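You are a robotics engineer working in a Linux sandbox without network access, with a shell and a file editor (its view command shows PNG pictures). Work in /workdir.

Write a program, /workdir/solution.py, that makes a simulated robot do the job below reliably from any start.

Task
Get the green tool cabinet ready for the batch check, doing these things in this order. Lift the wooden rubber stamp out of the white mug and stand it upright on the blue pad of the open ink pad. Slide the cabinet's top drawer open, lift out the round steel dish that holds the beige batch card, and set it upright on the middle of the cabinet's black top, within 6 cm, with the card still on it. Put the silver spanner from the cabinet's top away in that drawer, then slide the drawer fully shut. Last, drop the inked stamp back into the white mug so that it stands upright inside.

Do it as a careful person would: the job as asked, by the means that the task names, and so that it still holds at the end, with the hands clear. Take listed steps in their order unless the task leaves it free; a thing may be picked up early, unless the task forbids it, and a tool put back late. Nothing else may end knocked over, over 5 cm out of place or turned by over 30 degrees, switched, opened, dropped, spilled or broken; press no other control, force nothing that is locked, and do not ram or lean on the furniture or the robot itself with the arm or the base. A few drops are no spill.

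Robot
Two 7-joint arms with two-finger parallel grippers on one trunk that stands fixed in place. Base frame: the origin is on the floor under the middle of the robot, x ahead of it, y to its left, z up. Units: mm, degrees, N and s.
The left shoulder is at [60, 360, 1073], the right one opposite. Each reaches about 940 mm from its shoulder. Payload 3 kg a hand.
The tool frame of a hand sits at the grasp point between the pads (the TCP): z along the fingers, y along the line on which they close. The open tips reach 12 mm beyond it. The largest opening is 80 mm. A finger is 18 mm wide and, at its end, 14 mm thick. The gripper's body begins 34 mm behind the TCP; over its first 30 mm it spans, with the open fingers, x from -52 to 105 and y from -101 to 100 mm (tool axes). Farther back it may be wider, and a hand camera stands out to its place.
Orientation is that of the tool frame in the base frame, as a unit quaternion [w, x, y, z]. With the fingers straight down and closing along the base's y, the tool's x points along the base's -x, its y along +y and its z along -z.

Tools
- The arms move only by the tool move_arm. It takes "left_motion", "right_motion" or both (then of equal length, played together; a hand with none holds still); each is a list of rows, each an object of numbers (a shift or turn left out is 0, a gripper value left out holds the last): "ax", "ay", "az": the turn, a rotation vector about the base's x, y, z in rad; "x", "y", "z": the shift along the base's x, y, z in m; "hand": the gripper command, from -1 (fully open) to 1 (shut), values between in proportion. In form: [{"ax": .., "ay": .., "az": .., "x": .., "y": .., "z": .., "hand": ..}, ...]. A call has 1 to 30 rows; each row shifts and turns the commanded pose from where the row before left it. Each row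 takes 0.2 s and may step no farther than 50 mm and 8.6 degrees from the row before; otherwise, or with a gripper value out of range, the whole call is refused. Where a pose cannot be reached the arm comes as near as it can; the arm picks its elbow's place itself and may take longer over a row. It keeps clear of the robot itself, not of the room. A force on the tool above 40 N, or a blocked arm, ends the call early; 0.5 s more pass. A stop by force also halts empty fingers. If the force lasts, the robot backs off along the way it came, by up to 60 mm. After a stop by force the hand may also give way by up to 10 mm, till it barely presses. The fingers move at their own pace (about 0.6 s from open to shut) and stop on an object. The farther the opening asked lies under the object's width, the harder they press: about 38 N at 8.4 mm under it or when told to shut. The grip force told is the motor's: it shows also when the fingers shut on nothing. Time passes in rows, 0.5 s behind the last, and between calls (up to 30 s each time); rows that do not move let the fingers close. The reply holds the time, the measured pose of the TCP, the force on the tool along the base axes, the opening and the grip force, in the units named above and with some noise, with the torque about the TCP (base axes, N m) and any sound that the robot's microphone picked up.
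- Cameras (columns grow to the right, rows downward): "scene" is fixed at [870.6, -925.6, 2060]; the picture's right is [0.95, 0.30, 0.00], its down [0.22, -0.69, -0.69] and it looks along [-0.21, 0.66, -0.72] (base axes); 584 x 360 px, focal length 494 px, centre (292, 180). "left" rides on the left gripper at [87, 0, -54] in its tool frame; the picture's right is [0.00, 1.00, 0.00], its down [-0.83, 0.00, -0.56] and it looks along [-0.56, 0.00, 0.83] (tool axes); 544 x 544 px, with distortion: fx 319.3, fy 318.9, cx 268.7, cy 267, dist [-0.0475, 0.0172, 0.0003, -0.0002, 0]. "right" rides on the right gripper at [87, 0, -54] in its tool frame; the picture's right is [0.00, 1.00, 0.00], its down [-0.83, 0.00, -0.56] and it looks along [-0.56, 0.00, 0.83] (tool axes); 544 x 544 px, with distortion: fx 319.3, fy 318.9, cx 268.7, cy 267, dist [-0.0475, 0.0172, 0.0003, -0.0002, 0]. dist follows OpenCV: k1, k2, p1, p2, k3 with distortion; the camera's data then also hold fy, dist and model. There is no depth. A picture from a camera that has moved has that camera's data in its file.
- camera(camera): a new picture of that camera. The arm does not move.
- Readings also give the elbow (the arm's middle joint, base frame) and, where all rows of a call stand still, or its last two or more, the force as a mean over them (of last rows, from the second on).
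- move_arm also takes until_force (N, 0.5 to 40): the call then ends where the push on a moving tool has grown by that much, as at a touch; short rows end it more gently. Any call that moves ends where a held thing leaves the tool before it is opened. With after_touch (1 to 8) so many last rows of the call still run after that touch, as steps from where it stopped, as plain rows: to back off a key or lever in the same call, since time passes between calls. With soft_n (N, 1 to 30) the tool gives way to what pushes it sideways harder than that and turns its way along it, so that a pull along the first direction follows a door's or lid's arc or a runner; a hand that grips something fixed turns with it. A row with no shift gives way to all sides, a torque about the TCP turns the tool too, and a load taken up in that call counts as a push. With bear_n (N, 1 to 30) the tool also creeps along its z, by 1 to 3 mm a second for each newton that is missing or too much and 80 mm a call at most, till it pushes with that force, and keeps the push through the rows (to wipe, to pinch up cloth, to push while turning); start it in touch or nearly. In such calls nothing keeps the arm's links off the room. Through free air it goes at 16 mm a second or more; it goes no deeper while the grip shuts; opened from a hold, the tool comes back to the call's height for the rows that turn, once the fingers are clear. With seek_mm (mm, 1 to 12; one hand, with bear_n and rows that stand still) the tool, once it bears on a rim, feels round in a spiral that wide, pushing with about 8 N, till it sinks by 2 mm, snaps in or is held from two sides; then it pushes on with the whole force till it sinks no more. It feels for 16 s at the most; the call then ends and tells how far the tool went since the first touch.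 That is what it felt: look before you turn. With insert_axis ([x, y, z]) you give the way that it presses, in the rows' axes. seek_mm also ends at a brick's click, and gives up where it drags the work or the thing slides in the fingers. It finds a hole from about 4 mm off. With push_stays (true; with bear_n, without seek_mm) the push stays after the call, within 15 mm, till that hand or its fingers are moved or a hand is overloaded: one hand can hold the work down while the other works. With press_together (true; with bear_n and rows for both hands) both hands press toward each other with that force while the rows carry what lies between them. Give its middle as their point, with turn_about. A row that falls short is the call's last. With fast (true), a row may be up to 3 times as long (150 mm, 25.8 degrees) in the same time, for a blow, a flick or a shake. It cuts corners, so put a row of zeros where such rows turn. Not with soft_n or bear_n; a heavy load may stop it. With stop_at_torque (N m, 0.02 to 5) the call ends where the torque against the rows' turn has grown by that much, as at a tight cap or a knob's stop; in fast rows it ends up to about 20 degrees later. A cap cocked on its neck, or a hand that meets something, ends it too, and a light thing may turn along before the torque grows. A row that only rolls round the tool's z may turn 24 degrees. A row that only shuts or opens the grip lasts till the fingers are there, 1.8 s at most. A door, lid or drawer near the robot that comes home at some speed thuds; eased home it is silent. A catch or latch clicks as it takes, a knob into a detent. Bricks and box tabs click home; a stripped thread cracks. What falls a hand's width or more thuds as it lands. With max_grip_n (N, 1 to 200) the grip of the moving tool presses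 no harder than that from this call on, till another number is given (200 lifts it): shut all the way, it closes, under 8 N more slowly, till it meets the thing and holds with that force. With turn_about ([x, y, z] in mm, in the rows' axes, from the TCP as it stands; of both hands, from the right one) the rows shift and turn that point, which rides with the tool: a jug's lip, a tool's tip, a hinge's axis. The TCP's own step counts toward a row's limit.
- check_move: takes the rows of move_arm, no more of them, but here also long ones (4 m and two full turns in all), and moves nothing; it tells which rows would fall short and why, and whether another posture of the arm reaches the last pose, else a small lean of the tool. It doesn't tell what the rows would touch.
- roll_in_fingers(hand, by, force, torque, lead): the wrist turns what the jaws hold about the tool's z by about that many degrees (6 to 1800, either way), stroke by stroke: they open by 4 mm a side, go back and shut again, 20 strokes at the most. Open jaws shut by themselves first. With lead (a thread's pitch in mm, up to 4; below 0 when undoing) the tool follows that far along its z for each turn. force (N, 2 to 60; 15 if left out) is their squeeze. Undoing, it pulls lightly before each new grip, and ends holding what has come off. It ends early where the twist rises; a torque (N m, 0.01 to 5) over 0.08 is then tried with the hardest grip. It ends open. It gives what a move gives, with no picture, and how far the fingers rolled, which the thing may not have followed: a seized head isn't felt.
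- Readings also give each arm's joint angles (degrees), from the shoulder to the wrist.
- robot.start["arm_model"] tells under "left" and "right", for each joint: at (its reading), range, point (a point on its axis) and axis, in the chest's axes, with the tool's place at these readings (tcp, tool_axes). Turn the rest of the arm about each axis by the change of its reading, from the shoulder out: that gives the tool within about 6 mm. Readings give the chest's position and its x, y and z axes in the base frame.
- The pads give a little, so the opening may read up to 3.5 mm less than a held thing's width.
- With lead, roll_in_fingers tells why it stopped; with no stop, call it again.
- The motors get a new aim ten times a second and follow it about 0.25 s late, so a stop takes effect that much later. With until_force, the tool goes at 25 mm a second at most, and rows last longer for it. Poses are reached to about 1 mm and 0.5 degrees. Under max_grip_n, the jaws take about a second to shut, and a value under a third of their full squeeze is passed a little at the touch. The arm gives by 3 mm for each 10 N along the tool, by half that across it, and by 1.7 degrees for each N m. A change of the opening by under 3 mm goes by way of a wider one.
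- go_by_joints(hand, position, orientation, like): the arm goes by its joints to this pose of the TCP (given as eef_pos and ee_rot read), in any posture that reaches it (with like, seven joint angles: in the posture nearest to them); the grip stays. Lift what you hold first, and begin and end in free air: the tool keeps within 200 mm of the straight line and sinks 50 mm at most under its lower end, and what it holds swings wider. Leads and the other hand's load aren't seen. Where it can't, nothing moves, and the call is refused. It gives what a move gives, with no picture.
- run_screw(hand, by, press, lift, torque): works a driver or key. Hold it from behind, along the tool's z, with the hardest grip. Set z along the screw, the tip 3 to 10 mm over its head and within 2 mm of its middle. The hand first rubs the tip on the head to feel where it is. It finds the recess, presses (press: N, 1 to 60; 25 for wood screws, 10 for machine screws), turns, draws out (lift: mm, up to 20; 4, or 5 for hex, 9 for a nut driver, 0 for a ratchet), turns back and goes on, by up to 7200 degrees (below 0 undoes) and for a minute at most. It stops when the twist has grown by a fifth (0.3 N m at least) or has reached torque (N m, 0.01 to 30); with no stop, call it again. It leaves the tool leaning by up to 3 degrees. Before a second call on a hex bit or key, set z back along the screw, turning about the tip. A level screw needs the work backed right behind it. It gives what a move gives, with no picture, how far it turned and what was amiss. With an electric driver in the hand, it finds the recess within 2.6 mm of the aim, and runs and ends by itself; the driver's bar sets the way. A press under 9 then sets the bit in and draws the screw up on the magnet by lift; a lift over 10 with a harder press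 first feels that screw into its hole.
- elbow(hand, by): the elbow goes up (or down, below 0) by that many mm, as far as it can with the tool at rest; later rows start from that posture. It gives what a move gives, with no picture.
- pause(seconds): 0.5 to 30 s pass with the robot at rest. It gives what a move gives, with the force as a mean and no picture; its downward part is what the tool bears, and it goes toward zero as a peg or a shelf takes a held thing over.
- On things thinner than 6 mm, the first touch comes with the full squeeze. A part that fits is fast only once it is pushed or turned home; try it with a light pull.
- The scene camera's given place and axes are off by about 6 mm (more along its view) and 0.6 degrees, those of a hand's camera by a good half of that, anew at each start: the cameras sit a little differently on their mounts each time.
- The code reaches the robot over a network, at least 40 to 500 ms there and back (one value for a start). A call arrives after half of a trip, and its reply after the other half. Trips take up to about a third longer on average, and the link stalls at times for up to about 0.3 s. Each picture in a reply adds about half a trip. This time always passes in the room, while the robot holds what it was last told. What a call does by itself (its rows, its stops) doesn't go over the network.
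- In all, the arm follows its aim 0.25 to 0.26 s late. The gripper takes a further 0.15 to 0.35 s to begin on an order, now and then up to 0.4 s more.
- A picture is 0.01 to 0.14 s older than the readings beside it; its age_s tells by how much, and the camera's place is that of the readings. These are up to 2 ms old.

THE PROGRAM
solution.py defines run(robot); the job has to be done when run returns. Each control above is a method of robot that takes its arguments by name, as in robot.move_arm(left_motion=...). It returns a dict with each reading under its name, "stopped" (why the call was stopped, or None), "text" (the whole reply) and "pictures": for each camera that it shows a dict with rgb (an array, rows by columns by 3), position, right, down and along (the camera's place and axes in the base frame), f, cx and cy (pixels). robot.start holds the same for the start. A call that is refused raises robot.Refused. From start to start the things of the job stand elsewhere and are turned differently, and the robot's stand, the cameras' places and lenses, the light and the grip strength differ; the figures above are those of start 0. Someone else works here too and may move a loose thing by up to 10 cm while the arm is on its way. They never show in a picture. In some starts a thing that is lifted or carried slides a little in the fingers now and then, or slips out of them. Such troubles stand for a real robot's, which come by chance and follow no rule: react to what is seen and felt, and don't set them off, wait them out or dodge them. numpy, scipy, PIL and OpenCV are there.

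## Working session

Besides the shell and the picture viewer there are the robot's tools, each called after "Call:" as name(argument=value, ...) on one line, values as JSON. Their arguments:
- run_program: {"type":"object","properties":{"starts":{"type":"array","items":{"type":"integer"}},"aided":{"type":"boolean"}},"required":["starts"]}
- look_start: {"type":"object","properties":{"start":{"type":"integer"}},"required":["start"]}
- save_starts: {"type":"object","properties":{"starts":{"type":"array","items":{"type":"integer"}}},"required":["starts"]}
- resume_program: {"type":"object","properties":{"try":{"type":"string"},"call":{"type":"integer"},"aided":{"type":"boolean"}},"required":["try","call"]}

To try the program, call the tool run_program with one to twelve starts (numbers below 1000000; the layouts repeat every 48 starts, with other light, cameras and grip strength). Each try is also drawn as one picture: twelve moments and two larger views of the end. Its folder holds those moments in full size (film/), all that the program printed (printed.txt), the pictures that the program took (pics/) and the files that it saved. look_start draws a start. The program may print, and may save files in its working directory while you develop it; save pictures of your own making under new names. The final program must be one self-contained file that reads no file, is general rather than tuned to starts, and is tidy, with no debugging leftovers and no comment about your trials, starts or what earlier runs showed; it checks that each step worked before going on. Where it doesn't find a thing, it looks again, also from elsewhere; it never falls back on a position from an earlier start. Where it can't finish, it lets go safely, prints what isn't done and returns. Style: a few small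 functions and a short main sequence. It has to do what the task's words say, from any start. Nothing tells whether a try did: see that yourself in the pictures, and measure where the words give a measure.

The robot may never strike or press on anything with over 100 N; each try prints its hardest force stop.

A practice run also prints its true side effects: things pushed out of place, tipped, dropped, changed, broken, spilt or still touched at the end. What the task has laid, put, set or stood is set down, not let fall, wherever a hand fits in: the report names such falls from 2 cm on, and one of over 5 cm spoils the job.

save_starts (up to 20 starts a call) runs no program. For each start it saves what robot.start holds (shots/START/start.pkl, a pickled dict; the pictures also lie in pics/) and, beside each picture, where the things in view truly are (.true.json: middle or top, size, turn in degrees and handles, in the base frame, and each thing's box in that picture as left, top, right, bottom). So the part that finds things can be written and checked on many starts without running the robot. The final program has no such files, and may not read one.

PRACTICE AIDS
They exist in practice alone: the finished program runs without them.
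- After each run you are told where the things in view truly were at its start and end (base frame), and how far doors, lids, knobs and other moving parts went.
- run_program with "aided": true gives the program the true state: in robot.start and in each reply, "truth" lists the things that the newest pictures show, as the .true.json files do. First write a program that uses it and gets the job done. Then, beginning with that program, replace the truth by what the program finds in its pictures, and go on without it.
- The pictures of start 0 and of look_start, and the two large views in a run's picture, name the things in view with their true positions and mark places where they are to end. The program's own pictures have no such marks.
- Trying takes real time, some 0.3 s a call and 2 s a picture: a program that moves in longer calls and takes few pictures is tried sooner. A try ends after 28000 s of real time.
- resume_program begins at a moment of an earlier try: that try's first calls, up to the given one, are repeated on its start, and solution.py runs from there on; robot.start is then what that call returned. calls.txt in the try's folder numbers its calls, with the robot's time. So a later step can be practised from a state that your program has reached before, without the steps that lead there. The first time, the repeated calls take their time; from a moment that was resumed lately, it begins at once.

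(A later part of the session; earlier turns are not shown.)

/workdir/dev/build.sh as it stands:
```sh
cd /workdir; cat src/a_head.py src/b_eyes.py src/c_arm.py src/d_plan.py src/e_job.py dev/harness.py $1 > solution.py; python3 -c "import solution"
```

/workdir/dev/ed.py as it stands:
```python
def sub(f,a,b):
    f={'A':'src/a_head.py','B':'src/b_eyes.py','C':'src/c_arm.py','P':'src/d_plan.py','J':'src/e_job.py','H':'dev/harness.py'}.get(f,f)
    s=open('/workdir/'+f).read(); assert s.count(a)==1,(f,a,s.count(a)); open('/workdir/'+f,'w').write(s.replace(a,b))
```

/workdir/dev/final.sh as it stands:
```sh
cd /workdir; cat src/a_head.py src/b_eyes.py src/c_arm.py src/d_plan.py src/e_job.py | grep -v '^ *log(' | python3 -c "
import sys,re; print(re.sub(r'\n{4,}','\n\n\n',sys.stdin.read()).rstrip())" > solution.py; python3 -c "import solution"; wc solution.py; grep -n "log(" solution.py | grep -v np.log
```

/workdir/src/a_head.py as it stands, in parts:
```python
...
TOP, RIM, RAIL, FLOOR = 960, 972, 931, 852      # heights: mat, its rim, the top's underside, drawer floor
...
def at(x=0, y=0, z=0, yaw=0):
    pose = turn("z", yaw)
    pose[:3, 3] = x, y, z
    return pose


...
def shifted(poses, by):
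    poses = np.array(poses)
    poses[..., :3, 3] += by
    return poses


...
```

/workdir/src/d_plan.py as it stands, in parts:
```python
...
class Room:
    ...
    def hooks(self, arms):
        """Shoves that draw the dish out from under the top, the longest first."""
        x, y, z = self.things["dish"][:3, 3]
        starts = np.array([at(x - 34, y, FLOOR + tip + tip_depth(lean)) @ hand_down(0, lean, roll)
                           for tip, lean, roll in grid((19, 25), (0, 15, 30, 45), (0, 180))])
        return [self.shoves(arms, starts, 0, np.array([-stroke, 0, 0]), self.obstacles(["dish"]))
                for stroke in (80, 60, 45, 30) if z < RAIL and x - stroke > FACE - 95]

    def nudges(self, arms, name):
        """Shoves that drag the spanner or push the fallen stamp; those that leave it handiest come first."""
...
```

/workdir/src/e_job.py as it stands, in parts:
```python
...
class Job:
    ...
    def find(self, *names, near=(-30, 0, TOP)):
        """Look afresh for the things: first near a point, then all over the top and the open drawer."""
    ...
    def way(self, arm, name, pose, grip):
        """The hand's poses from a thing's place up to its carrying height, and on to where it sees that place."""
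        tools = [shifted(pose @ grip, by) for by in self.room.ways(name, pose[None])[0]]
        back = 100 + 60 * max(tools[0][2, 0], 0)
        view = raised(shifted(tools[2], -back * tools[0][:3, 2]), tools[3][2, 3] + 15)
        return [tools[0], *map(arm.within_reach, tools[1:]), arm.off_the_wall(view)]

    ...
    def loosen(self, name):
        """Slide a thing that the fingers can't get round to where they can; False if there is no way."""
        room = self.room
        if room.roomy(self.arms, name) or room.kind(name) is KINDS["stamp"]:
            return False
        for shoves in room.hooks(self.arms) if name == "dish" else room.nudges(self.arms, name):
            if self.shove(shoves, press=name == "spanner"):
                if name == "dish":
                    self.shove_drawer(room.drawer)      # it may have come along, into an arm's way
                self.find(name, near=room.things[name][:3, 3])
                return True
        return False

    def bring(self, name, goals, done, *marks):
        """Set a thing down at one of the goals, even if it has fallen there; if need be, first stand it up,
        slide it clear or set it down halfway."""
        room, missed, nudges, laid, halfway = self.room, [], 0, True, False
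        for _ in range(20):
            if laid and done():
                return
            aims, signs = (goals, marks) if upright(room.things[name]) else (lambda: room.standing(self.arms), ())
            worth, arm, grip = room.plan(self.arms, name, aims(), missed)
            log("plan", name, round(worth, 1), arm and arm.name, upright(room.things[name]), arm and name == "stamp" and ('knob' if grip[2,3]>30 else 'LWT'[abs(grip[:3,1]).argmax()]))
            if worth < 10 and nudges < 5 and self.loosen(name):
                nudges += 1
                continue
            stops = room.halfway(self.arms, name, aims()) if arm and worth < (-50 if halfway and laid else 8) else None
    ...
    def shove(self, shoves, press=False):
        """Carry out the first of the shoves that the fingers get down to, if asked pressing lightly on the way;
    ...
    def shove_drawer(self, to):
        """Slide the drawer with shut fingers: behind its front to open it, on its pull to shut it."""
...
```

```bash
cd /workdir && for s in 29 77 125; do echo "== $s"; grep -E "^plan (relay )?(dish|spanner)|^shove|^drawer|passed its|leant|see dish!|blocked" runs/066_start$s/log.txt | sed 's/ F \[.*q \[/ q[/' | cut -c1-200 | head -32; done
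```

```text
== 29
drawer 169.7036886636957
   see dish! 0.40 [-217  -67  852] y-72 err [2.6 0.8 0. ]
plan dish -inf None True None
shove 4.8218994140625 right [-250.6  -66.7  885. ] [ 0.5  0.  -0.9] [-60   0   0]
shove 58.0 right [-461.7  -40.   921.3] [ 0.4  0.  -0.9] [15.  0.  0.]
drawer 169.7036886636957
   see dish! 0.58 [-250  -66  852] y-70 err [1.1 0.2 0. ]
plan dish -259.7 right True False
shove 5.6757659912109375 right [-283.9  -66.5  882. ] [ 0.  0. -1.] [-60   0   0]
shove 5.6757659912109375 right [-283.9  -66.5  888. ] [ 0.  0. -1.] [-60   0   0]
shove 5.6757659912109375 right [-283.9  -66.5  882. ] [ 0.  0. -1.] [-45   0   0]
shove 5.6757659912109375 right [-283.9  -66.5  888. ] [ 0.  0. -1.] [-45   0   0]
shove 58.0 right [-461.7  -40.   921.3] [ 0.4  0.  -0.9] [15.  0.  0.]
drawer 169.4329213392259
   see dish! 0.70 [-280  -68  852] y-71 err [2.1 0.1 0. ]
plan dish 1.4 left True False
shove 27.0 right [-314.   -67.8  888. ] [ 0.  0. -1.] [-30   0   0]
shove 58.0 right [-461.4  -40.   921.3] [ 0.4  0.  -0.9] [15.  0.  0.]
drawer 169.4329213392259
   see dish! 0.66 [-298  -68  852] y-69 err [1.5 0.5 0. ]
plan dish 10.0 left True False
   see dish! 0.84 [-299  -68  852] y-70 err [1.  0.5 0. ]
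   see dish! 0.79 [  3   2 960] y120 err [0.8 3.  0. ]
plan spanner -42.7 left True False
#133 264.0 L move 9 4 [-160.9  -47.1  974.1] q[ -8  -6   1 142  18  41 -84] stopped in row 9 (left hand): the force on the tool passed its limit at 40 N (the readings are from after the stop); the com
shove 58.0 right [-461.4  -40.   921.3] [ 0.4  0.  -0.9] [194.4   0.    0. ]
drawer 1.1292339894254155
   see dish! 0.73 [  3   0 960] y121 err [1.2 0.9 0. ]
   see dish! 0.74 [  3   0 960] y120 err [1.5 0.6 0. ]
== 77
drawer 169.84006874821142
   see dish! 0.40 [-217  -65  852] y-72 err [0.6 2.3 0. ]
plan dish -inf None True None
shove 2.9425048828125 right [-251.3  -64.6  885. ] [ 0.5  0.  -0.9] [-60   0   0]
shove 58.0 right [-461.8  -40.   921.3] [ 0.4  0.  -0.9] [15.  0.  0.]
drawer 168.40754132286355
   see dish! 0.55 [-251  -66  852] y-71 err [-0.2  0.6  0. ]
plan dish -257.9 right True False
shove 7.9794158935546875 right [-284.7  -66.   882. ] [ 0.  0. -1.] [-60   0   0]
shove 7.9794158935546875 right [-284.7  -66.   888. ] [ 0.  0. -1.] [-60   0   0]
shove 58.0 right [-460.4  -40.   921.3] [ 0.4  0.  -0.9] [15.  0.  0.]
drawer 167.7132847555506
   see dish! 0.69 [-288  -64  852] y-68 err [0.5 0.8 0. ]
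plan dish 10.3 left True False
   see dish! 0.79 [-288  -64  852] y-68 err [0.4 0.8 0. ]
   see dish! 0.77 [  0  -3 960] y6 err [-1.2 -1.5  0. ]
plan spanner -46.8 left True False
shove 58.0 right [-459.7  -40.   921.3] [ 0.4  0.  -0.9] [192.7   0.    0. ]
drawer -0.14055579476394087
   see dish! 0.74 [  1  -1 960] y7 err [-0.2  0.4 -0. ]
   see dish! 0.73 [  1  -1 960] y6 err [-0.   0.9  0. ]
== 125
drawer 168.85713112964464
   see dish! 0.33 [-214  -68  852] y106 err [ 3.  -3.5 -0. ]
plan dish -inf None True None
shove 8.936920166015625 right [-248.3  -68.3  891. ] [ 0.5  0.  -0.9] [-60   0   0]
shove 58.0 right [-460.9  -40.   921.3] [ 0.4  0.  -0.9] [15.  0.  0.]
drawer 168.85713112964464
   see dish! 0.50 [-246  -71  852] y102 err [ 1.8 -3.1 -0. ]
plan dish -42.4 left True False
shove 4.044525146484375 right [-280.   -71.4  885. ] [ 0.5  0.  -0.9] [-30   0   0]
shove 58.0 right [-460.9  -40.   921.3] [ 0.4  0.  -0.9] [15.  0.  0.]
drawer 168.6872884112696
   see dish! 0.49 [-251  -75  852] y96 err [ 1.7 -3.3 -0. ]
plan dish -43.1 left True False
shove 8.980499267578125 right [-285.   -75.2  882. ] [ 0.  0. -1.] [-60   0   0]
shove 8.980499267578125 right [-285.   -75.2  888. ] [ 0.  0. -1.] [-60   0   0]
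shove 58.0 right [-460.7  -40.   921.3] [ 0.4  0.  -0.9] [15.  0.  0.]
drawer 168.33303864012316
   see dish! 0.67 [-301  -80  852] y88 err [ 1.5 -2.9 -0. ]
plan dish 16.7 left True False
   see dish! 0.77 [-302  -79  852] y88 err [ 0.3 -1.1 -0. ]
   see dish! 0.80 [ -1   2 960] y-1 err [-1.3  0.2 -0. ]
plan spanner -46.7 left True False
shove 58.0 right [-460.3  -40.   921.3] [ 0.4  0.  -0.9] [193.3   0.    0. ]
drawer 0.8917121993865749
   see dish! 0.74 [  1  -1 960] y-1 err [ 0.5 -3.1 -0. ]
   see dish! 0.74 [  2  -1 960] y-1 err [ 1.2 -3.  -0. ]
```

```bash
cd /workdir && sed -n '/plan dish -259.7/,/plan dish 1.4/p' runs/066_start29/log.txt | sed 's/ w [0-9.]* q \[[^]]*\]//' | cut -c1-170; sed -n '/plan spanner -42.7/,/^#142/p' runs/066_start29/log.txt | cut -c1-260
```

```text
plan dish -259.7 right True False
shove 5.6757659912109375 right [-283.9  -66.5  882. ] [ 0.  0. -1.] [-60   0   0]
#56 110.2 L go_b 0  [ -70.8   98.6 1350.2] F [0 0 0]
#57 113.5 R go_b 0  [-342.5  -79.3 1219.7] F [0 0 1]
#58 114.3 R move 1  [-342.5  -79.9 1219.9] F [0 0 0]
#59 117.5 R move 13  [-285.6  -66.1  911.8] F [-1  0  0]
#60 118.7 R move 10 4 [-283.5  -66.8  910.9] F [-1 -3  0] stopped in row 3 (right hand): touch
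#61 119.8 R move 3  [-282.1  -67.2 1016.5] F [0 1 0]
      off [ 1.7 -0.7  4.5] lean 0
shove 5.6757659912109375 right [-283.9  -66.5  888. ] [ 0.  0. -1.] [-60   0   0]
#62 121.4 R move 5  [-344.2  -82.8 1220.7] F [ 0  1 -1]
#63 122.3 R go_b 0  [-342.3  -80.2 1219.9] F [0 0 0]
#64 123.0 R move 1  [-342.2  -80.1 1219.9] F [0 0 0]
#65 126.2 R move 13  [-284.7  -66.3  918.8] F [ 0  0 -1]
#66 127.8 R move 10 4 [-283.5  -68.1  907. ] F [0 0 1] stopped in row 5 (right hand): touch
#67 129.0 R move 3  [-284.   -65.6 1016.5] F [ 0  0 -1]
shove 5.6757659912109375 right [-283.9  -66.5  882. ] [ 0.  0. -1.] [-45   0   0]
#68 130.7 R move 5  [-344.4  -78.9 1220.9] F [0 0 1]
#69 131.5 R go_b 0  [-342.3  -80.5 1220.3] F [ 0 -1  1]
#70 132.3 R move 1  [-342.4  -80.1 1220. ] F [ 1  0 -1]
#71 135.5 R move 13  [-286.   -67.   910.8] F [1 0 0]
#72 136.7 R move 10 4 [-283.3  -66.1  911.4] F [-1 -2 -1] stopped in row 3 (right hand): touch
#73 137.8 R move 3  [-281.3  -65.2 1011. ] F [ 0 -1 -1]
shove 5.6757659912109375 right [-283.9  -66.5  888. ] [ 0.  0. -1.] [-45   0   0]
#74 139.4 R move 5  [-342.7  -82.5 1219.6] F [ 0 -1 -1]
#75 140.2 R go_b 0  [-341.9  -80.3 1220.1] F [ 1 -1 -1]
#76 141.0 R move 1  [-341.9  -80.5 1220.1] F [ 0 -1  0]
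#77 144.2 R move 13  [-284.2  -66.8  919.5] F [-1  0  1]
#78 146.8 R move 10 4 [-284.3  -66.5  886.8] F [0 0 0]
#79 150.9 R move 18 14 [-329.9  -66.1  887.4] F [2 1 1]
#80 152.9 R move 7  [-322.   -64.7 1017.2] F [ 0  0 -1]
shove 58.0 right [-461.7  -40.   921.3] [ 0.4  0.  -0.9] [15.  0.  0.]
#81 154.5 R move 5  [-345.   -74.4 1220.2] F [0 0 0]
#82 157.1 R go_b 0  [-461.6  -39.7 1220.7] F [0 0 1]
#83 157.9 R move 1  [-461.4  -39.9 1220.4] F [ 0 -1  0]
#84 160.7 R move 11  [-462.5  -39.3  951.9] F [ 1 -1  1]
#85 163.3 R move 10 4 [-461.1  -40.4  920.4] F [0 1 0]
#86 167.1 R move 16 14 [-446.4  -42.3  921.5] F [-2 -4  1]
#87 169.1 R move 7  [-453.   -42.5 1049.5] F [0 0 0]
      off [ 1.7 -2.5 -1.8] lean 22
drawer 169.4329213392259
#88 170.4 R move 4  [-453.8  -39.3 1219.6] F [1 1 0]
#89 174.0 R go_b 0  [-871.3 -694.6 1350.3] F [0 0 0]
#90 176.7 L go_b 0  [-480.   -66.4 1370.2] F [0 0 0]
#91 camera left
   see dish! 0.70 [-280  -68  852] y-71 err [2.1 0.1 0. ]
   see spanner 0.81 [-170  -80  960] y69 err [3.  0.6 0. ]
plan dish 1.4 left True False
plan spanner -42.7 left True False
#127 254.2 L move 1  [ -29.2   83.7 1113.1] F [-1  0 -1] w 26.6 q [  38  -32  -61  134  -27   44 -139]
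#128 255.3 L move 3  [ -28.4   83.2 1219.4] F [0 0 1] w 26.6 q [  37  -34  -53  122  -24   60 -140]
#129 257.6 L go_b 0  [-151.1  -28.7 1219.6] F [0 0 0] w 26.6 q [-12 -18   0 117  12  78 -79]
#130 258.8 L move 3  [-152.1  -29.1 1099.1] F [0 0 0] w 26.6 q [-11 -16   0 133  13  61 -82]
#131 camera left
   see spanner! 0.89 [-173  -81  960] y69 err [-0.2 -0.2  0. ]
#132 261.4 L move 7  [-159.9  -46.8 1000.1] F [0 0 1] w 26.6 q [ -8  -8   1 140  16  45 -84]
#133 264.0 L move 9 4 [-160.9  -47.1  974.1] F [1 0 1] w 26.6 q [ -8  -6   1 142  18  41 -84] stopped in row 9 (left hand): the force on the tool passed its limit at 40 N (the readings are from after the stop); the commanded pose is now the measured one
#134 265.2 L move 1  [-160.8  -47.2  974. ] F [0 0 0] w 13.9 q [ -8  -6   1 142  18  41 -84]
#135 267.4 L move 8  [-160.1  -47.2 1084.7] F [ 0  0 -1] w 13.9 q [ -9 -15   1 134  14  58 -80]
#136 camera left
#137 270.4 L move 10  [-321.7 -129.8 1084.3] F [-1  1 -1] w 13.9 q [-10 -28  26 146  16  49  -9]
#138 camera left
#139 272.1 L move 4  [-322.8 -128.7 1015.3] F [ 0 -1  0] w 13.9 q [ -9 -22  29 152  16  37  -9]
#140 278.1 L move 25 3 [-322.  -130.2  906.1] F [ 0  0 -1] w 13.9 q [-14  -4  34 156   5  16   0]
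early 0.11972883629429543
#141 279.6 L move 1  [-322.1 -130.1  906.2] F [ 0 -1  0] w 23.7 q [-14  -4  34 156   5  16   0]
#142 281.8 L move 8  [-322.  -129.4 1101.4] F [-1  0  0] w 23.7 q [-10 -29  26 144  15  52  -8]
```

```bash
cd /workdir && cat > /tmp/e.py <<'EOF'
import sys; sys.path.insert(0,'dev')
from ed import sub
sub('P','''at(x - 34, y, FLOOR + tip''','''at(x - 37, y, FLOOR + tip''')
EOF
python /tmp/e.py && sh dev/build.sh
```

```text
(no output)
```

Call:
run_program(starts=[29,77,125,173], aided=true)

```text
start 29: the program ran to its end; ended at 389 s after 182 calls; force stops 0; side effects: none; picture: runs/067_start29/film.png
truly, at the start (base frame, mm): rubber stamp middle [686.0, 375.0, 1003.0], turned 45.0 degrees; ink pad top [624.0, 750.0, 974.0], turned 74.0 degrees; top tool cabinet drawer middle [544.0, 473.0, 872.0], slid to 0.0 (shut 0.0, open 375.0); tool cabinet top top [614.0, 543.0, 960.0], turned -45.0 degrees; spanner middle [550.0, 365.0, 964.0], turned 115.0 degrees; enamel mug middle [697.0, 385.0, 1000.0], turned 45.0 degrees
truly, at the end (base frame, mm): rubber stamp middle [686.0, 373.0, 1003.0], turned 39.0 degrees; ink pad top [624.0, 750.0, 974.0], turned 74.0 degrees; top tool cabinet drawer middle [544.0, 473.0, 872.0], slid to -0.0 (shut 0.0, open 375.0); steel parts dish middle [617.0, 547.0, 977.0], turned -13.0 degrees; tool cabinet top top [614.0, 543.0, 960.0], turned -45.0 degrees; enamel mug middle [696.0, 385.0, 1000.0], turned 45.0 degrees; batch card middle [617.0, 547.0, 974.0], turned -13.0 degrees; ink pad middle [589.0, 760.0, 968.0], turned 74.0 degrees
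truly, parts that move: top tool cabinet drawer slides from 0 (shut) to 375 (open) mm: 0 at the start, 0 to 180 on the way, -0 at the end; second tool cabinet drawer slides from 0 (shut) to 375 (open) mm: 0 at the start, 0 to 0 on the way, 0 at the end; third tool cabinet drawer slides from 0 (shut) to 375 (open) mm: 0 at the start, 0 to 0 on the way, 0 at the end; fourth tool cabinet drawer slides from 0 (shut) to 375 (open) mm: 0 at the start, 0 to 0 on the way, 0 at the end

start 77: the program ran to its end; ended at 274 s after 126 calls; force stops 0; side effects: none; picture: runs/067_start77/film.png
truly, at the start (base frame, mm): rubber stamp middle [686.0, 375.0, 1003.0], turned 45.0 degrees; ink pad top [623.0, 750.0, 974.0], turned 74.0 degrees; top tool cabinet drawer middle [544.0, 473.0, 872.0], slid to 0.0 (shut 0.0, open 375.0); tool cabinet top top [614.0, 543.0, 960.0], turned -45.0 degrees; spanner middle [550.0, 365.0, 964.0], turned 115.0 degrees; enamel mug middle [696.0, 385.0, 1000.0], turned 45.0 degrees
truly, at the end (base frame, mm): rubber stamp middle [683.0, 376.0, 1003.0], turned 54.0 degrees; ink pad top [624.0, 750.0, 974.0], turned 74.0 degrees; top tool cabinet drawer middle [544.0, 473.0, 872.0], slid to -0.0 (shut 0.0, open 375.0); steel parts dish middle [614.0, 546.0, 977.0], turned -137.0 degrees; tool cabinet top top [614.0, 543.0, 960.0], turned -45.0 degrees; enamel mug middle [697.0, 385.0, 1000.0], turned 45.0 degrees; batch card middle [614.0, 546.0, 974.0], turned -137.0 degrees; ink pad middle [589.0, 760.0, 968.0], turned 74.0 degrees
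truly, parts that move: top tool cabinet drawer slides from 0 (shut) to 375 (open) mm: 0 at the start, 0 to 171.4 on the way, -0 at the end; second tool cabinet drawer slides from 0 (shut) to 375 (open) mm: 0 at the start, 0 to 0 on the way, 0 at the end; third tool cabinet drawer slides from 0 (shut) to 375 (open) mm: 0 at the start, 0 to 0 on the way, 0 at the end; fourth tool cabinet drawer slides from 0 (shut) to 375 (open) mm: 0 at the start, 0 to 0 on the way, 0 at the end

start 125: the program ran to its end; ended at 512 s after 202 calls; force stops 0; side effects: none; picture: runs/067_start125/film.png
truly, at the start (base frame, mm): rubber stamp middle [686.0, 375.0, 1003.0], turned 45.0 degrees; ink pad top [623.0, 750.0, 974.0], turned 74.0 degrees; top tool cabinet drawer middle [544.0, 473.0, 872.0], slid to 0.0 (shut 0.0, open 375.0); tool cabinet top top [614.0, 543.0, 960.0], turned -45.0 degrees; spanner middle [550.0, 365.0, 964.0], turned 115.0 degrees; enamel mug middle [696.0, 385.0, 1000.0], turned 45.0 degrees
truly, at the end (base frame, mm): rubber stamp middle [686.0, 375.0, 1003.0], turned 44.0 degrees; ink pad top [624.0, 750.0, 974.0], turned 74.0 degrees; top tool cabinet drawer middle [544.0, 473.0, 872.0], slid to -0.0 (shut 0.0, open 375.0); steel parts dish middle [615.0, 545.0, 977.0], turned -139.0 degrees; tool cabinet top top [614.0, 543.0, 960.0], turned -45.0 degrees; enamel mug middle [696.0, 385.0, 1000.0], turned 45.0 degrees; batch card middle [615.0, 545.0, 974.0], turned -139.0 degrees; ink pad middle [589.0, 759.0, 968.0], turned 74.0 degrees
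truly, parts that move: top tool cabinet drawer slides from 0 (shut) to 375 (open) mm: 0 at the start, 0 to 175.2 on the way, -0 at the end; second tool cabinet drawer slides from 0 (shut) to 375 (open) mm: 0 at the start, 0 to 0 on the way, 0 at the end; third tool cabinet drawer slides from 0 (shut) to 375 (open) mm: 0 at the start, 0 to 0 on the way, 0 at the end; fourth tool cabinet drawer slides from 0 (shut) to 375 (open) mm: 0 at the start, 0 to 0 on the way, 0 at the end

start 173: the program ran to its end; ended at 293 s after 129 calls; force stops 0; side effects: none; picture: runs/067_start173/film.png
truly, at the start (base frame, mm): rubber stamp middle [686.0, 375.0, 1003.0], turned 45.0 degrees; ink pad top [623.0, 750.0, 974.0], turned 74.0 degrees; top tool cabinet drawer middle [544.0, 473.0, 872.0], slid to 0.0 (shut 0.0, open 375.0); tool cabinet top top [614.0, 543.0, 960.0], turned -45.0 degrees; spanner middle [550.0, 365.0, 964.0], turned 115.0 degrees; enamel mug middle [696.0, 385.0, 1000.0], turned 45.0 degrees; ink pad middle [589.0, 760.0, 968.0], turned 74.0 degrees
truly, at the end (base frame, mm): rubber stamp middle [684.0, 372.0, 1003.0], turned 46.0 degrees; ink pad top [624.0, 750.0, 974.0], turned 74.0 degrees; top tool cabinet drawer middle [544.0, 473.0, 872.0], slid to -0.0 (shut 0.0, open 375.0); steel parts dish middle [621.0, 527.0, 977.0], turned 39.0 degrees; tool cabinet top top [614.0, 543.0, 960.0], turned -45.0 degrees; enamel mug middle [697.0, 385.0, 1000.0], turned 45.0 degrees; batch card middle [621.0, 527.0, 974.0], turned 39.0 degrees; ink pad middle [589.0, 760.0, 968.0], turned 74.0 degrees
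truly, parts that move: top tool cabinet drawer slides from 0 (shut) to 375 (open) mm: 0 at the start, 0 to 169.7 on the way, -0 at the end; second tool cabinet drawer slides from 0 (shut) to 375 (open) mm: 0 at the start, 0 to 0 on the way, 0 at the end; third tool cabinet drawer slides from 0 (shut) to 375 (open) mm: 0 at the start, 0 to 0 on the way, 0 at the end; fourth tool cabinet drawer slides from 0 (shut) to 375 (open) mm: 0 at the start, 0 to 0 on the way, 0 at the end
```

```bash
cd /workdir && for s in 29 77 125 173; do echo "== $s"; grep -E "^plan (relay )?(dish)|^shove|passed its|leant|see dish!|blocked" runs/067_start$s/log.txt | grep -v "921.3" | sed 's/ F \[.*q \[/ q[/' | cut -c1-200 | head -22; done
```

```text
== 29
   see dish! 0.42 [-217  -67  852] y-73 err [1.8 0.7 0. ]
plan dish -inf None True None
shove 10.949981689453125 right [-254.2  -66.8  891. ] [ 0.5  0.  -0.9] [-45   0   0]
   see dish! 0.54 [-244  -68  852] y-71 err [1.3 0.1 0. ]
plan dish -41.6 left True False
shove 4.60546875 right [-280.8  -68.   885. ] [ 0.5  0.  -0.9] [-30   0   0]
   see dish! 0.62 [-250  -68  852] y-70 err [0.5 0.4 0. ]
plan dish -259.5 right True False
shove 15.818161010742188 right [-287.3  -67.6  888. ] [ 0.  0. -1.] [-60   0   0]
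   see dish! 0.67 [-266  -67  852] y-68 err [1.3 0.  0. ]
plan dish -0.3 left True False
shove 27.0 right [-302.8  -67.2  888. ] [ 0.  0. -1.] [-45   0   0]
   see dish! 0.65 [-302  -68  852] y-68 err [2.3 0.2 0. ]
plan dish 11.7 left True False
   see dish! 0.85 [-303  -68  852] y-68 err [0.9 0.4 0. ]
   see dish! 0.78 [  5   2 960] y121 err [0.9 2.4 0. ]
   see dish! 0.73 [  5   0 960] y121 err [ 1.1 -0.3  0. ]
   see dish! 0.73 [  5   0 960] y121 err [ 1.4 -0.1  0. ]
== 77
   see dish! 0.40 [-218  -65  852] y-73 err [ 0.4  2.8 -0. ]
plan dish -inf None True None
shove 9.249984741210938 right [-254.8  -64.6  891. ] [ 0.5  0.  -0.9] [-45   0   0]
   see dish! 0.51 [-245  -66  852] y-68 err [-0.4  0.3 -0. ]
plan dish -41.6 left True False
   see dish! 0.53 [-244  -69  852] y-68 err [ 0.8 -2.7 -0. ]
   see dish! 0.79 [  3   0 960] y-2 err [ 0.9 -0.9 -0. ]
   see dish! 0.73 [  1   3 960] y-1 err [-1.   1.5 -0. ]
   see dish! 0.73 [  1   3 960] y-1 err [-0.9  1.8 -0. ]
== 125
   see dish! 0.36 [-214  -69  852] y-72 err [ 1.9 -3.9 -0. ]
plan dish -inf None True None
shove 16.671798706054688 right [-250.9  -69.1  891. ] [ 0.5  0.  -0.9] [-45   0   0]
   see dish! 0.42 [-240  -72  852] y-78 err [ 1.6 -4.1 -0. ]
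plan dish -42.3 left True False
shove 12.347991943359375 right [-276.6  -72.1  891. ] [ 0.5  0.  -0.9] [-30   0   0]
   see dish! 0.46 [-248  -74  852] y-82 err [ 2.2 -2.6 -0. ]
plan dish -4.9 left True False
shove 9.752700805664062 right [-285.3  -74.2  888. ] [ 0.  0. -1.] [-60   0   0]
   see dish! 0.66 [-285  -79  852] y-90 err [ 1.1 -2.8 -0. ]
plan dish 4.9 left True False
   see dish! 0.78 [-287  -74  852] y-89 err [-0.1  3.  -0. ]
   see dish! 0.34 [  0   4 960] y-3 err [-1.1 -0.1 -0. ]
shove 28.65498352050781 left [-135.6  -83.4  978. ] [ 0. -0. -1.] [-14.1  63.5   0. ]
   see dish! 0.72 [  3   1 960] y-3 err [ 1.8 -2.8 -0. ]
   see dish! 0.73 [  3   1 960] y-3 err [ 1.7 -2.6 -0. ]
== 173
   see dish! 0.38 [-216  -67  852] y107 err [-0.5 -0.5 -0. ]
plan dish -inf None True None
shove 15.814956665039062 right [-252.6  -67.3  891. ] [ 0.5  0.  -0.9] [-45   0   0]
   see dish! 0.55 [-244  -68  852] y109 err [-0.3 -0.7 -0. ]
plan dish -41.6 left True False
   see dish! 0.56 [-246  -66  852] y109 err [-2.6  0.3 -0. ]
   see dish! 0.74 [ -7 -15 960] y-5 err [-1.6  0.6 -0. ]
   see dish! 0.75 [ -7 -16 960] y-4 err [-1.   0.3 -0. ]
   see dish! 0.75 [ -7 -16 960] y-5 err [-1.   0.2 -0. ]
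```

```bash
cd /workdir && for r in 067_start29 067_start125 066_start29 066_start77 066_start125 063_start29; do echo == $r; grep -E "^shove|move [0-9]+ 14|see dish!" runs/$r/log.txt | grep -v 921.3 | sed 's/ w [0-9.]* q \[[^]]*\]//' | cut -c1-150 | head -17; done
```

```text
== 067_start29
   see dish! 0.42 [-217  -67  852] y-73 err [1.8 0.7 0. ]
shove 10.949981689453125 right [-254.2  -66.8  891. ] [ 0.5  0.  -0.9] [-45   0   0]
#43 82.1 R move 18 14 [-300.   -66.7  891.5] F [1 0 1]
#50 100.8 R move 16 14 [-447.6  -41.3  921.2] F [-2 -2  1]
   see dish! 0.54 [-244  -68  852] y-71 err [1.3 0.1 0. ]
shove 4.60546875 right [-280.8  -68.   885. ] [ 0.5  0.  -0.9] [-30   0   0]
#61 128.3 R move 15 14 [-310.   -67.8  885.5] F [2 1 2]
#68 147.1 R move 16 14 [-445.5  -41.6  919. ] F [-2 -2  2]
   see dish! 0.62 [-250  -68  852] y-70 err [0.5 0.4 0. ]
shove 15.818161010742188 right [-287.3  -67.6  888. ] [ 0.  0. -1.] [-60   0   0]
#79 174.9 R move 21 14 [-351.4  -68.   888.2] F [0 0 0]
#86 192.6 R move 16 14 [-446.2  -40.4  921.6] F [1 1 1]
   see dish! 0.67 [-266  -67  852] y-68 err [1.3 0.  0. ]
shove 27.0 right [-302.8  -67.2  888. ] [ 0.  0. -1.] [-45   0   0]
#97 220.7 R move 18 14 [-350.6  -66.8  889.2] F [1 1 2]
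#104 237.5 R move 16 14 [-445.9  -39.2  920.9] F [-2 -2  1]
   see dish! 0.65 [-302  -68  852] y-68 err [2.3 0.2 0. ]
== 067_start125
   see dish! 0.36 [-214  -69  852] y-72 err [ 1.9 -3.9 -0. ]
shove 16.671798706054688 right [-250.9  -69.1  891. ] [ 0.5  0.  -0.9] [-45   0   0]
#43 101.1 R move 18 14 [-296.9  -68.6  890.4] F [1 1 1]
#50 122.7 R move 16 14 [-446.3  -39.3  921.5] F [-2 -2 -1]
   see dish! 0.42 [-240  -72  852] y-78 err [ 1.6 -4.1 -0. ]
shove 12.347991943359375 right [-276.6  -72.1  891. ] [ 0.5  0.  -0.9] [-30   0   0]
#61 155.3 R move 15 14 [-307.4  -72.   891.1] F [2 4 2]
   see dish! 0.46 [-248  -74  852] y-82 err [ 2.2 -2.6 -0. ]
shove 9.752700805664062 right [-285.3  -74.2  888. ] [ 0.  0. -1.] [-60   0   0]
#79 209.5 R move 21 14 [-345.2  -73.9  889.1] F [1 2 1]
#86 228.9 R move 16 14 [-444.6  -39.7  923. ] F [ 1  0 -1]
   see dish! 0.66 [-285  -79  852] y-90 err [ 1.1 -2.8 -0. ]
   see dish! 0.78 [-287  -74  852] y-89 err [-0.1  3.  -0. ]
   see dish! 0.34 [  0   4 960] y-3 err [-1.1 -0.1 -0. ]
shove 28.65498352050781 left [-135.6  -83.4  978. ] [ 0. -0. -1.] [-14.1  63.5   0. ]
#114 315.4 L move 21 14 [-149.   -21.2  978.2] F [ 1 -1  5]
#160 423.9 R move 30 14 [-311.3  -39.5  920.3] F [-2  0 -1]
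== 066_start29
   see dish! 0.40 [-217  -67  852] y-72 err [2.6 0.8 0. ]
shove 4.8218994140625 right [-250.6  -66.7  885. ] [ 0.5  0.  -0.9] [-60   0   0]
#43 79.0 R move 21 14 [-309.9  -65.   885.1] F [2 3 1]
#50 97.5 R move 16 14 [-446.9  -41.6  921.4] F [ 0 -2  0]
   see dish! 0.58 [-250  -66  852] y-70 err [1.1 0.2 0. ]
shove 5.6757659912109375 right [-283.9  -66.5  882. ] [ 0.  0. -1.] [-60   0   0]
shove 5.6757659912109375 right [-283.9  -66.5  888. ] [ 0.  0. -1.] [-60   0   0]
shove 5.6757659912109375 right [-283.9  -66.5  882. ] [ 0.  0. -1.] [-45   0   0]
shove 5.6757659912109375 right [-283.9  -66.5  888. ] [ 0.  0. -1.] [-45   0   0]
#79 150.9 R move 18 14 [-329.9  -66.1  887.4] F [2 1 1]
#86 167.1 R move 16 14 [-446.4  -42.3  921.5] F [-2 -4  1]
   see dish! 0.70 [-280  -68  852] y-71 err [2.1 0.1 0. ]
shove 27.0 right [-314.   -67.8  888. ] [ 0.  0. -1.] [-30   0   0]
#97 194.0 R move 15 14 [-345.9  -67.   888.5] F [2 1 1]
#104 210.4 R move 16 14 [-447.9  -39.1  923. ] F [0 0 0]
   see dish! 0.66 [-298  -68  852] y-69 err [1.5 0.5 0. ]
   see dish! 0.84 [-299  -68  852] y-70 err [1.  0.5 0. ]
== 066_start77
   see dish! 0.40 [-217  -65  852] y-72 err [0.6 2.3 0. ]
shove 2.9425048828125 right [-251.3  -64.6  885. ] [ 0.5  0.  -0.9] [-60   0   0]
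#43 87.2 R move 21 14 [-311.2  -65.7  885.5] F [1 3 2]
#50 106.4 R move 16 14 [-445.4  -38.5  920.5] F [-1 -3  0]
   see dish! 0.55 [-251  -66  852] y-71 err [-0.2  0.6  0. ]
shove 7.9794158935546875 right [-284.7  -66.   882. ] [ 0.  0. -1.] [-60   0   0]
shove 7.9794158935546875 right [-284.7  -66.   888. ] [ 0.  0. -1.] [-60   0   0]
#67 146.7 R move 21 14 [-344.9  -64.7  888.8] F [0 2 1]
#74 163.7 R move 16 14 [-444.7  -39.9  919.9] F [0 0 1]
   see dish! 0.69 [-288  -64  852] y-68 err [0.5 0.8 0. ]
   see dish! 0.79 [-288  -64  852] y-68 err [0.4 0.8 0. ]
   see dish! 0.77 [  0  -3 960] y6 err [-1.2 -1.5  0. ]
#121 262.1 R move 30 14 [-312.4  -42.7  921.7] F [-1 -2  0]
#122 265.8 R move 17 14 [-276.9  -42.1  922. ] F [ 0 -1  0] heard: click stopped in row 15 (right hand): touch
   see dish! 0.74 [  1  -1 960] y7 err [-0.2  0.4 -0. ]
   see dish! 0.73 [  1  -1 960] y6 err [-0.   0.9  0. ]
== 066_start125
   see dish! 0.33 [-214  -68  852] y106 err [ 3.  -3.5 -0. ]
shove 8.936920166015625 right [-248.3  -68.3  891. ] [ 0.5  0.  -0.9] [-60   0   0]
#43 106.1 R move 21 14 [-307.6  -68.8  891.2] F [3 2 1]
   see dish! 0.50 [-246  -71  852] y102 err [ 1.8 -3.1 -0. ]
shove 4.044525146484375 right [-280.   -71.4  885. ] [ 0.5  0.  -0.9] [-30   0   0]
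#61 160.6 R move 15 14 [-309.5  -71.2  884.3] F [2 3 1]
#68 182.2 R move 16 14 [-445.7  -39.7  921.7] F [-1 -3  1]
   see dish! 0.49 [-251  -75  852] y96 err [ 1.7 -3.3 -0. ]
shove 8.980499267578125 right [-285.   -75.2  882. ] [ 0.  0. -1.] [-60   0   0]
shove 8.980499267578125 right [-285.   -75.2  888. ] [ 0.  0. -1.] [-60   0   0]
#85 227.1 R move 21 14 [-344.9  -76.   888.1] F [1 2 1]
#92 246.4 R move 16 14 [-445.3  -40.2  921. ] F [-3 -1  0]
   see dish! 0.67 [-301  -80  852] y88 err [ 1.5 -2.9 -0. ]
   see dish! 0.77 [-302  -79  852] y88 err [ 0.3 -1.1 -0. ]
   see dish! 0.80 [ -1   2 960] y-1 err [-1.3  0.2 -0. ]
#139 363.2 R move 30 14 [-312.3  -39.1  921.6] F [-3 -1  1]
#140 367.3 R move 17 14 [-277.9  -38.9  922.2] F [0 1 0] heard: click stopped in row 15 (right hand): touch
== 063_start29
   see dish! 0.41 [-217  -66  852] y-72 err [1.7 1.  0. ]
shove 6.02838134765625 right [-251.1  -66.3  885. ] [ 0.5  0.  -0.9] [-60   0   0]
#43 85.0 R move 21 14 [-311.   -65.8  886.6] F [2 3 1]
   see dish! 0.59 [-256  -67  852] y-71 err [1.1 0.5 0. ]
shove 23.588287353515625 right [-289.9  -66.6  888. ] [ 0.  0. -1.] [-60   0   0]
#54 114.7 R move 21 14 [-351.6  -65.9  886.9] F [2 2 1]
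   see dish! 0.68 [-302  -68  852] y-71 err [ 2.1 -0.1  0. ]
   see dish! 0.85 [-303  -67  852] y-71 err [0.9 0.2 0. ]
   see dish! 0.79 [  3   6 960] y120 err [0.6 2.6 0. ]
#103 211.1 R move 30 14 [-316.5  -38.3  919.9] F [-1 -2  0]
#104 214.7 R move 18 14 [-277.8  -38.3  919.4] F [ 1 -1  0] heard: click stopped in row 15 (right hand): touch
   see dish! 0.73 [  3   3 960] y120 err [ 0.7 -0.3  0. ]
   see dish! 0.74 [  4   3 960] y120 err [ 0.9 -0.4  0. ]
```

```bash
cd /workdir && cat > /tmp/e.py <<'EOF'
import sys; sys.path.insert(0,'dev')
from ed import sub
sub('P','''at(x - 37, y, FLOOR + tip''','''at(x - 34, y, FLOOR + tip''')
sub('J','''        for shoves in room.hooks(self.arms) if name == "dish" else room.nudges(self.arms, name):
            if self.shove(shoves, press=name == "spanner"):
                if name == "dish":
                    self.shove_drawer(room.drawer)      # it may have come along, into an arm's way
                self.find(name, near=room.things[name][:3, 3])
                return True
        return False
''','''        if name == "dish":
            moved = self.hook_dish()
        else:
            moved = any(self.shove(shoves, press=name == "spanner") for shoves in room.nudges(self.arms, name))
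        if moved:
            self.find(name, near=room.things[name][:3, 3])
        return moved

    def hook_dish(self):
        """Draw the dish out from under the top in two strokes; False if there is no way."""
        room, moved = self.room, False
        for _ in range(2):
            went = next(filter(None, map(self.shove, room.hooks(self.arms))), 0)
            room.things["dish"] = shifted(room.things["dish"], [min(15 - went, 0), 0, 0])
            moved |= went > 0
        if moved:
            self.shove_drawer(room.drawer)              # it may have come along, into an arm's way
        return moved
''')
EOF
python /tmp/e.py && sh dev/build.sh
```

```text
(no output)
```

Call:
run_program(starts=[29,77,125,173], aided=true)

```text
start 29: the program ran to its end; ended at 298 s after 151 calls; force stops 0; side effects: none; picture: runs/068_start29/film.png
truly, at the start (base frame, mm): rubber stamp middle [686.0, 375.0, 1003.0], turned 45.0 degrees; ink pad top [624.0, 750.0, 974.0], turned 74.0 degrees; top tool cabinet drawer middle [544.0, 473.0, 872.0], slid to 0.0 (shut 0.0, open 375.0); tool cabinet top top [614.0, 543.0, 960.0], turned -45.0 degrees; spanner middle [550.0, 365.0, 964.0], turned 115.0 degrees; enamel mug middle [697.0, 385.0, 1000.0], turned 45.0 degrees
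truly, at the end (base frame, mm): rubber stamp middle [686.0, 371.0, 1003.0], turned 42.0 degrees; ink pad top [624.0, 750.0, 974.0], turned 74.0 degrees; top tool cabinet drawer middle [544.0, 473.0, 872.0], slid to -0.0 (shut 0.0, open 375.0); steel parts dish middle [615.0, 547.0, 977.0], turned -14.0 degrees; tool cabinet top top [614.0, 543.0, 960.0], turned -45.0 degrees; enamel mug middle [697.0, 385.0, 1000.0], turned 45.0 degrees; batch card middle [615.0, 547.0, 974.0], turned -14.0 degrees; ink pad middle [589.0, 760.0, 968.0], turned 74.0 degrees
truly, parts that move: top tool cabinet drawer slides from 0 (shut) to 375 (open) mm: 0 at the start, 0 to 182.7 on the way, -0 at the end; second tool cabinet drawer slides from 0 (shut) to 375 (open) mm: 0 at the start, 0 to 0 on the way, 0 at the end; third tool cabinet drawer slides from 0 (shut) to 375 (open) mm: 0 at the start, 0 to 0 on the way, 0 at the end; fourth tool cabinet drawer slides from 0 (shut) to 375 (open) mm: 0 at the start, 0 to 0 on the way, 0 at the end

start 77: the program ran to its end; ended at 358 s after 171 calls; force stops 0; side effects: none; picture: runs/068_start77/film.png
truly, at the start (base frame, mm): rubber stamp middle [686.0, 375.0, 1003.0], turned 45.0 degrees; ink pad top [623.0, 750.0, 974.0], turned 74.0 degrees; top tool cabinet drawer middle [544.0, 473.0, 872.0], slid to 0.0 (shut 0.0, open 375.0); tool cabinet top top [614.0, 543.0, 960.0], turned -45.0 degrees; spanner middle [550.0, 365.0, 964.0], turned 115.0 degrees; enamel mug middle [696.0, 385.0, 1000.0], turned 45.0 degrees
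truly, at the end (base frame, mm): rubber stamp middle [682.0, 375.0, 1003.0], turned 47.0 degrees; ink pad top [624.0, 750.0, 974.0], turned 74.0 degrees; top tool cabinet drawer middle [544.0, 473.0, 872.0], slid to -0.0 (shut 0.0, open 375.0); steel parts dish middle [613.0, 546.0, 977.0], turned -13.0 degrees; tool cabinet top top [614.0, 543.0, 960.0], turned -45.0 degrees; enamel mug middle [696.0, 385.0, 1000.0], turned 45.0 degrees; batch card middle [613.0, 546.0, 974.0], turned -13.0 degrees; ink pad middle [589.0, 760.0, 968.0], turned 74.0 degrees
truly, parts that move: top tool cabinet drawer slides from 0 (shut) to 375 (open) mm: 0 at the start, 0 to 182.1 on the way, -0 at the end; second tool cabinet drawer slides from 0 (shut) to 375 (open) mm: 0 at the start, 0 to 0 on the way, 0 at the end; third tool cabinet drawer slides from 0 (shut) to 375 (open) mm: 0 at the start, 0 to 0 on the way, 0 at the end; fourth tool cabinet drawer slides from 0 (shut) to 375 (open) mm: 0 at the start, 0 to 0 on the way, 0 at the end

start 125: the program ran to its end; ended at 322 s after 133 calls; force stops 0; side effects: none; picture: runs/068_start125/film.png
truly, at the start (base frame, mm): rubber stamp middle [686.0, 375.0, 1003.0], turned 45.0 degrees; ink pad top [623.0, 750.0, 974.0], turned 74.0 degrees; top tool cabinet drawer middle [544.0, 473.0, 872.0], slid to 0.0 (shut 0.0, open 375.0); tool cabinet top top [614.0, 543.0, 960.0], turned -45.0 degrees; spanner middle [550.0, 365.0, 964.0], turned 115.0 degrees; enamel mug middle [696.0, 385.0, 1000.0], turned 45.0 degrees
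truly, at the end (base frame, mm): rubber stamp middle [684.0, 374.0, 1003.0], turned 46.0 degrees; ink pad top [624.0, 750.0, 974.0], turned 74.0 degrees; top tool cabinet drawer middle [544.0, 473.0, 872.0], slid to -0.0 (shut 0.0, open 375.0); steel parts dish middle [617.0, 545.0, 977.0], turned -11.0 degrees; tool cabinet top top [614.0, 543.0, 960.0], turned -45.0 degrees; enamel mug middle [696.0, 385.0, 1000.0], turned 45.0 degrees; batch card middle [617.0, 545.0, 974.0], turned -11.0 degrees; ink pad middle [589.0, 760.0, 968.0], turned 74.0 degrees
truly, parts that move: top tool cabinet drawer slides from 0 (shut) to 375 (open) mm: 0 at the start, 0 to 180.4 on the way, -0 at the end; second tool cabinet drawer slides from 0 (shut) to 375 (open) mm: 0 at the start, 0 to 0 on the way, 0 at the end; third tool cabinet drawer slides from 0 (shut) to 375 (open) mm: 0 at the start, 0 to 0 on the way, 0 at the end; fourth tool cabinet drawer slides from 0 (shut) to 375 (open) mm: 0 at the start, 0 to 0 on the way, 0 at the end

start 173: the program ran to its end; ended at 329 s after 151 calls; force stops 0; side effects: none; picture: runs/068_start173/film.png
truly, at the start (base frame, mm): rubber stamp middle [686.0, 375.0, 1003.0], turned 45.0 degrees; ink pad top [623.0, 750.0, 974.0], turned 74.0 degrees; top tool cabinet drawer middle [544.0, 473.0, 872.0], slid to 0.0 (shut 0.0, open 375.0); tool cabinet top top [614.0, 543.0, 960.0], turned -45.0 degrees; spanner middle [550.0, 365.0, 964.0], turned 115.0 degrees; enamel mug middle [696.0, 385.0, 1000.0], turned 45.0 degrees; ink pad middle [589.0, 760.0, 968.0], turned 74.0 degrees
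truly, at the end (base frame, mm): rubber stamp middle [684.0, 374.0, 1003.0], turned 40.0 degrees; ink pad top [623.0, 749.0, 974.0], turned 74.0 degrees; top tool cabinet drawer middle [544.0, 473.0, 872.0], slid to -0.0 (shut 0.0, open 375.0); steel parts dish middle [615.0, 544.0, 977.0], turned -14.0 degrees; tool cabinet top top [614.0, 543.0, 960.0], turned -45.0 degrees; enamel mug middle [696.0, 385.0, 1000.0], turned 45.0 degrees; batch card middle [615.0, 544.0, 974.0], turned -14.0 degrees; ink pad middle [589.0, 759.0, 968.0], turned 74.0 degrees
truly, parts that move: top tool cabinet drawer slides from 0 (shut) to 375 (open) mm: 0 at the start, 0 to 179.7 on the way, -0 at the end; second tool cabinet drawer slides from 0 (shut) to 375 (open) mm: 0 at the start, 0 to 0 on the way, 0 at the end; third tool cabinet drawer slides from 0 (shut) to 375 (open) mm: 0 at the start, 0 to 0 on the way, 0 at the end; fourth tool cabinet drawer slides from 0 (shut) to 375 (open) mm: 0 at the start, 0 to 0 on the way, 0 at the end
```

```bash
cd /workdir && for s in 29 77 125 173; do echo "== $s"; grep -E "^plan (relay )?(dish)|^shove|passed its|leant|see dish!|blocked" runs/068_start$s/log.txt | sed 's/ F \[.*q \[/ q[/' | cut -c1-130 | head -9; done; grep -c leant runs/068_*/log.txt
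```

```text
== 29
   see dish! 0.42 [-217  -66  852] y-72 err [ 1.4  1.2 -0. ]
plan dish -inf None True None
shove 5.552764892578125 right [-251.5  -66.4  885. ] [ 0.5  0.  -0.9] [-60   0   0]
shove 16.754791259765625 right [-296.2  -66.4  888. ] [ 0.  0. -1.] [-60   0   0]
shove 58.0 right [-462.8  -40.   921.3] [ 0.4  0.  -0.9] [15.  0.  0.]
   see dish! 0.70 [-295  -67  852] y-71 err [ 2.2 -0.1 -0. ]
plan dish 8.0 left True False
   see dish! 0.84 [-296  -66  852] y-71 err [ 1.2  0.1 -0. ]
   see dish! 0.80 [  4   4 960] y120 err [ 1.   2.7 -0. ]
== 77
   see dish! 0.39 [-216  -64  852] y-72 err [ 1.3  2.7 -0. ]
plan dish -inf None True None
shove 6.739013671875 right [-250.3  -64.1  885. ] [ 0.5  0.  -0.9] [-60   0   0]
shove 17.912017822265625 right [-295.2  -64.1  888. ] [ 0.  0. -1.] [-60   0   0]
shove 58.0 right [-462.1  -40.   921.3] [ 0.4  0.  -0.9] [15.  0.  0.]
   see dish! 0.67 [-280  -63  852] y-65 err [ 1.2  0.8 -0. ]
plan dish 2.1 left True False
shove 27.0 right [-314.1  -62.6  888. ] [ 0.  0. -1.] [-30   0   0]
shove 8.43475341796875 right [-328.3  -62.6  882. ] [ 0.  0. -1.] [-30   0   0]
== 125
   see dish! 0.34 [-215  -69  852] y-72 err [ 2.1 -3.5 -0. ]
plan dish -inf None True None
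shove 6.7474365234375 right [-249.4  -68.6  885. ] [ 0.5  0.  -0.9] [-60   0   0]
shove 17.430908203125 right [-294.3  -68.6  888. ] [ 0.  0. -1.] [-60   0   0]
shove 58.0 right [-461.1  -40.   921.3] [ 0.4  0.  -0.9] [15.  0.  0.]
   see dish! 0.68 [-287  -72  852] y-78 err [ 1.7 -3.7 -0. ]
plan dish 10.0 left True False
   see dish! 0.79 [-289  -70  852] y-78 err [-0.1 -1.4 -0. ]
   see dish! 0.71 [  3   3 960] y124 err [ 0.4  1.1 -0. ]
== 173
   see dish! 0.41 [-216  -67  852] y-72 err [-0.6 -0.6 -0. ]
plan dish -inf None True None
shove 2.73193359375 right [-250.   -67.1  885. ] [ 0.5  0.  -0.9] [-60   0   0]
shove 21.51031494140625 right [-292.3  -67.1  888. ] [ 0.  0. -1.] [-60   0   0]
shove 58.0 right [-460.4  -40.   921.3] [ 0.4  0.  -0.9] [15.  0.  0.]
   see dish! 0.69 [-288  -67  852] y-70 err [ 0.2 -0.9 -0. ]
plan dish 8.9 left True False
shove 22.08544921875 right [-322.1  -66.5  888. ] [ 0.  0. -1.] [-30   0   0]
shove 58.0 right [-460.4  -40.   921.3] [ 0.4  0.  -0.9] [15.  0.  0.]
runs/068_start125/log.txt:0
runs/068_start173/log.txt:0
runs/068_start29/log.txt:0
runs/068_start77/log.txt:0
```

```bash
cd /workdir && sh dev/final.sh && wc solution.py && grep -n "log(" solution.py | head; cp solution.py dev/pure_v6.py && rm -rf src_bak9 && cp -r src src_bak9; diff dev/pure_v5.py solution.py
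```

```text
 1356  9266 72078 solution.pydiff: dev/pure_v5.py: No such file or directory
```

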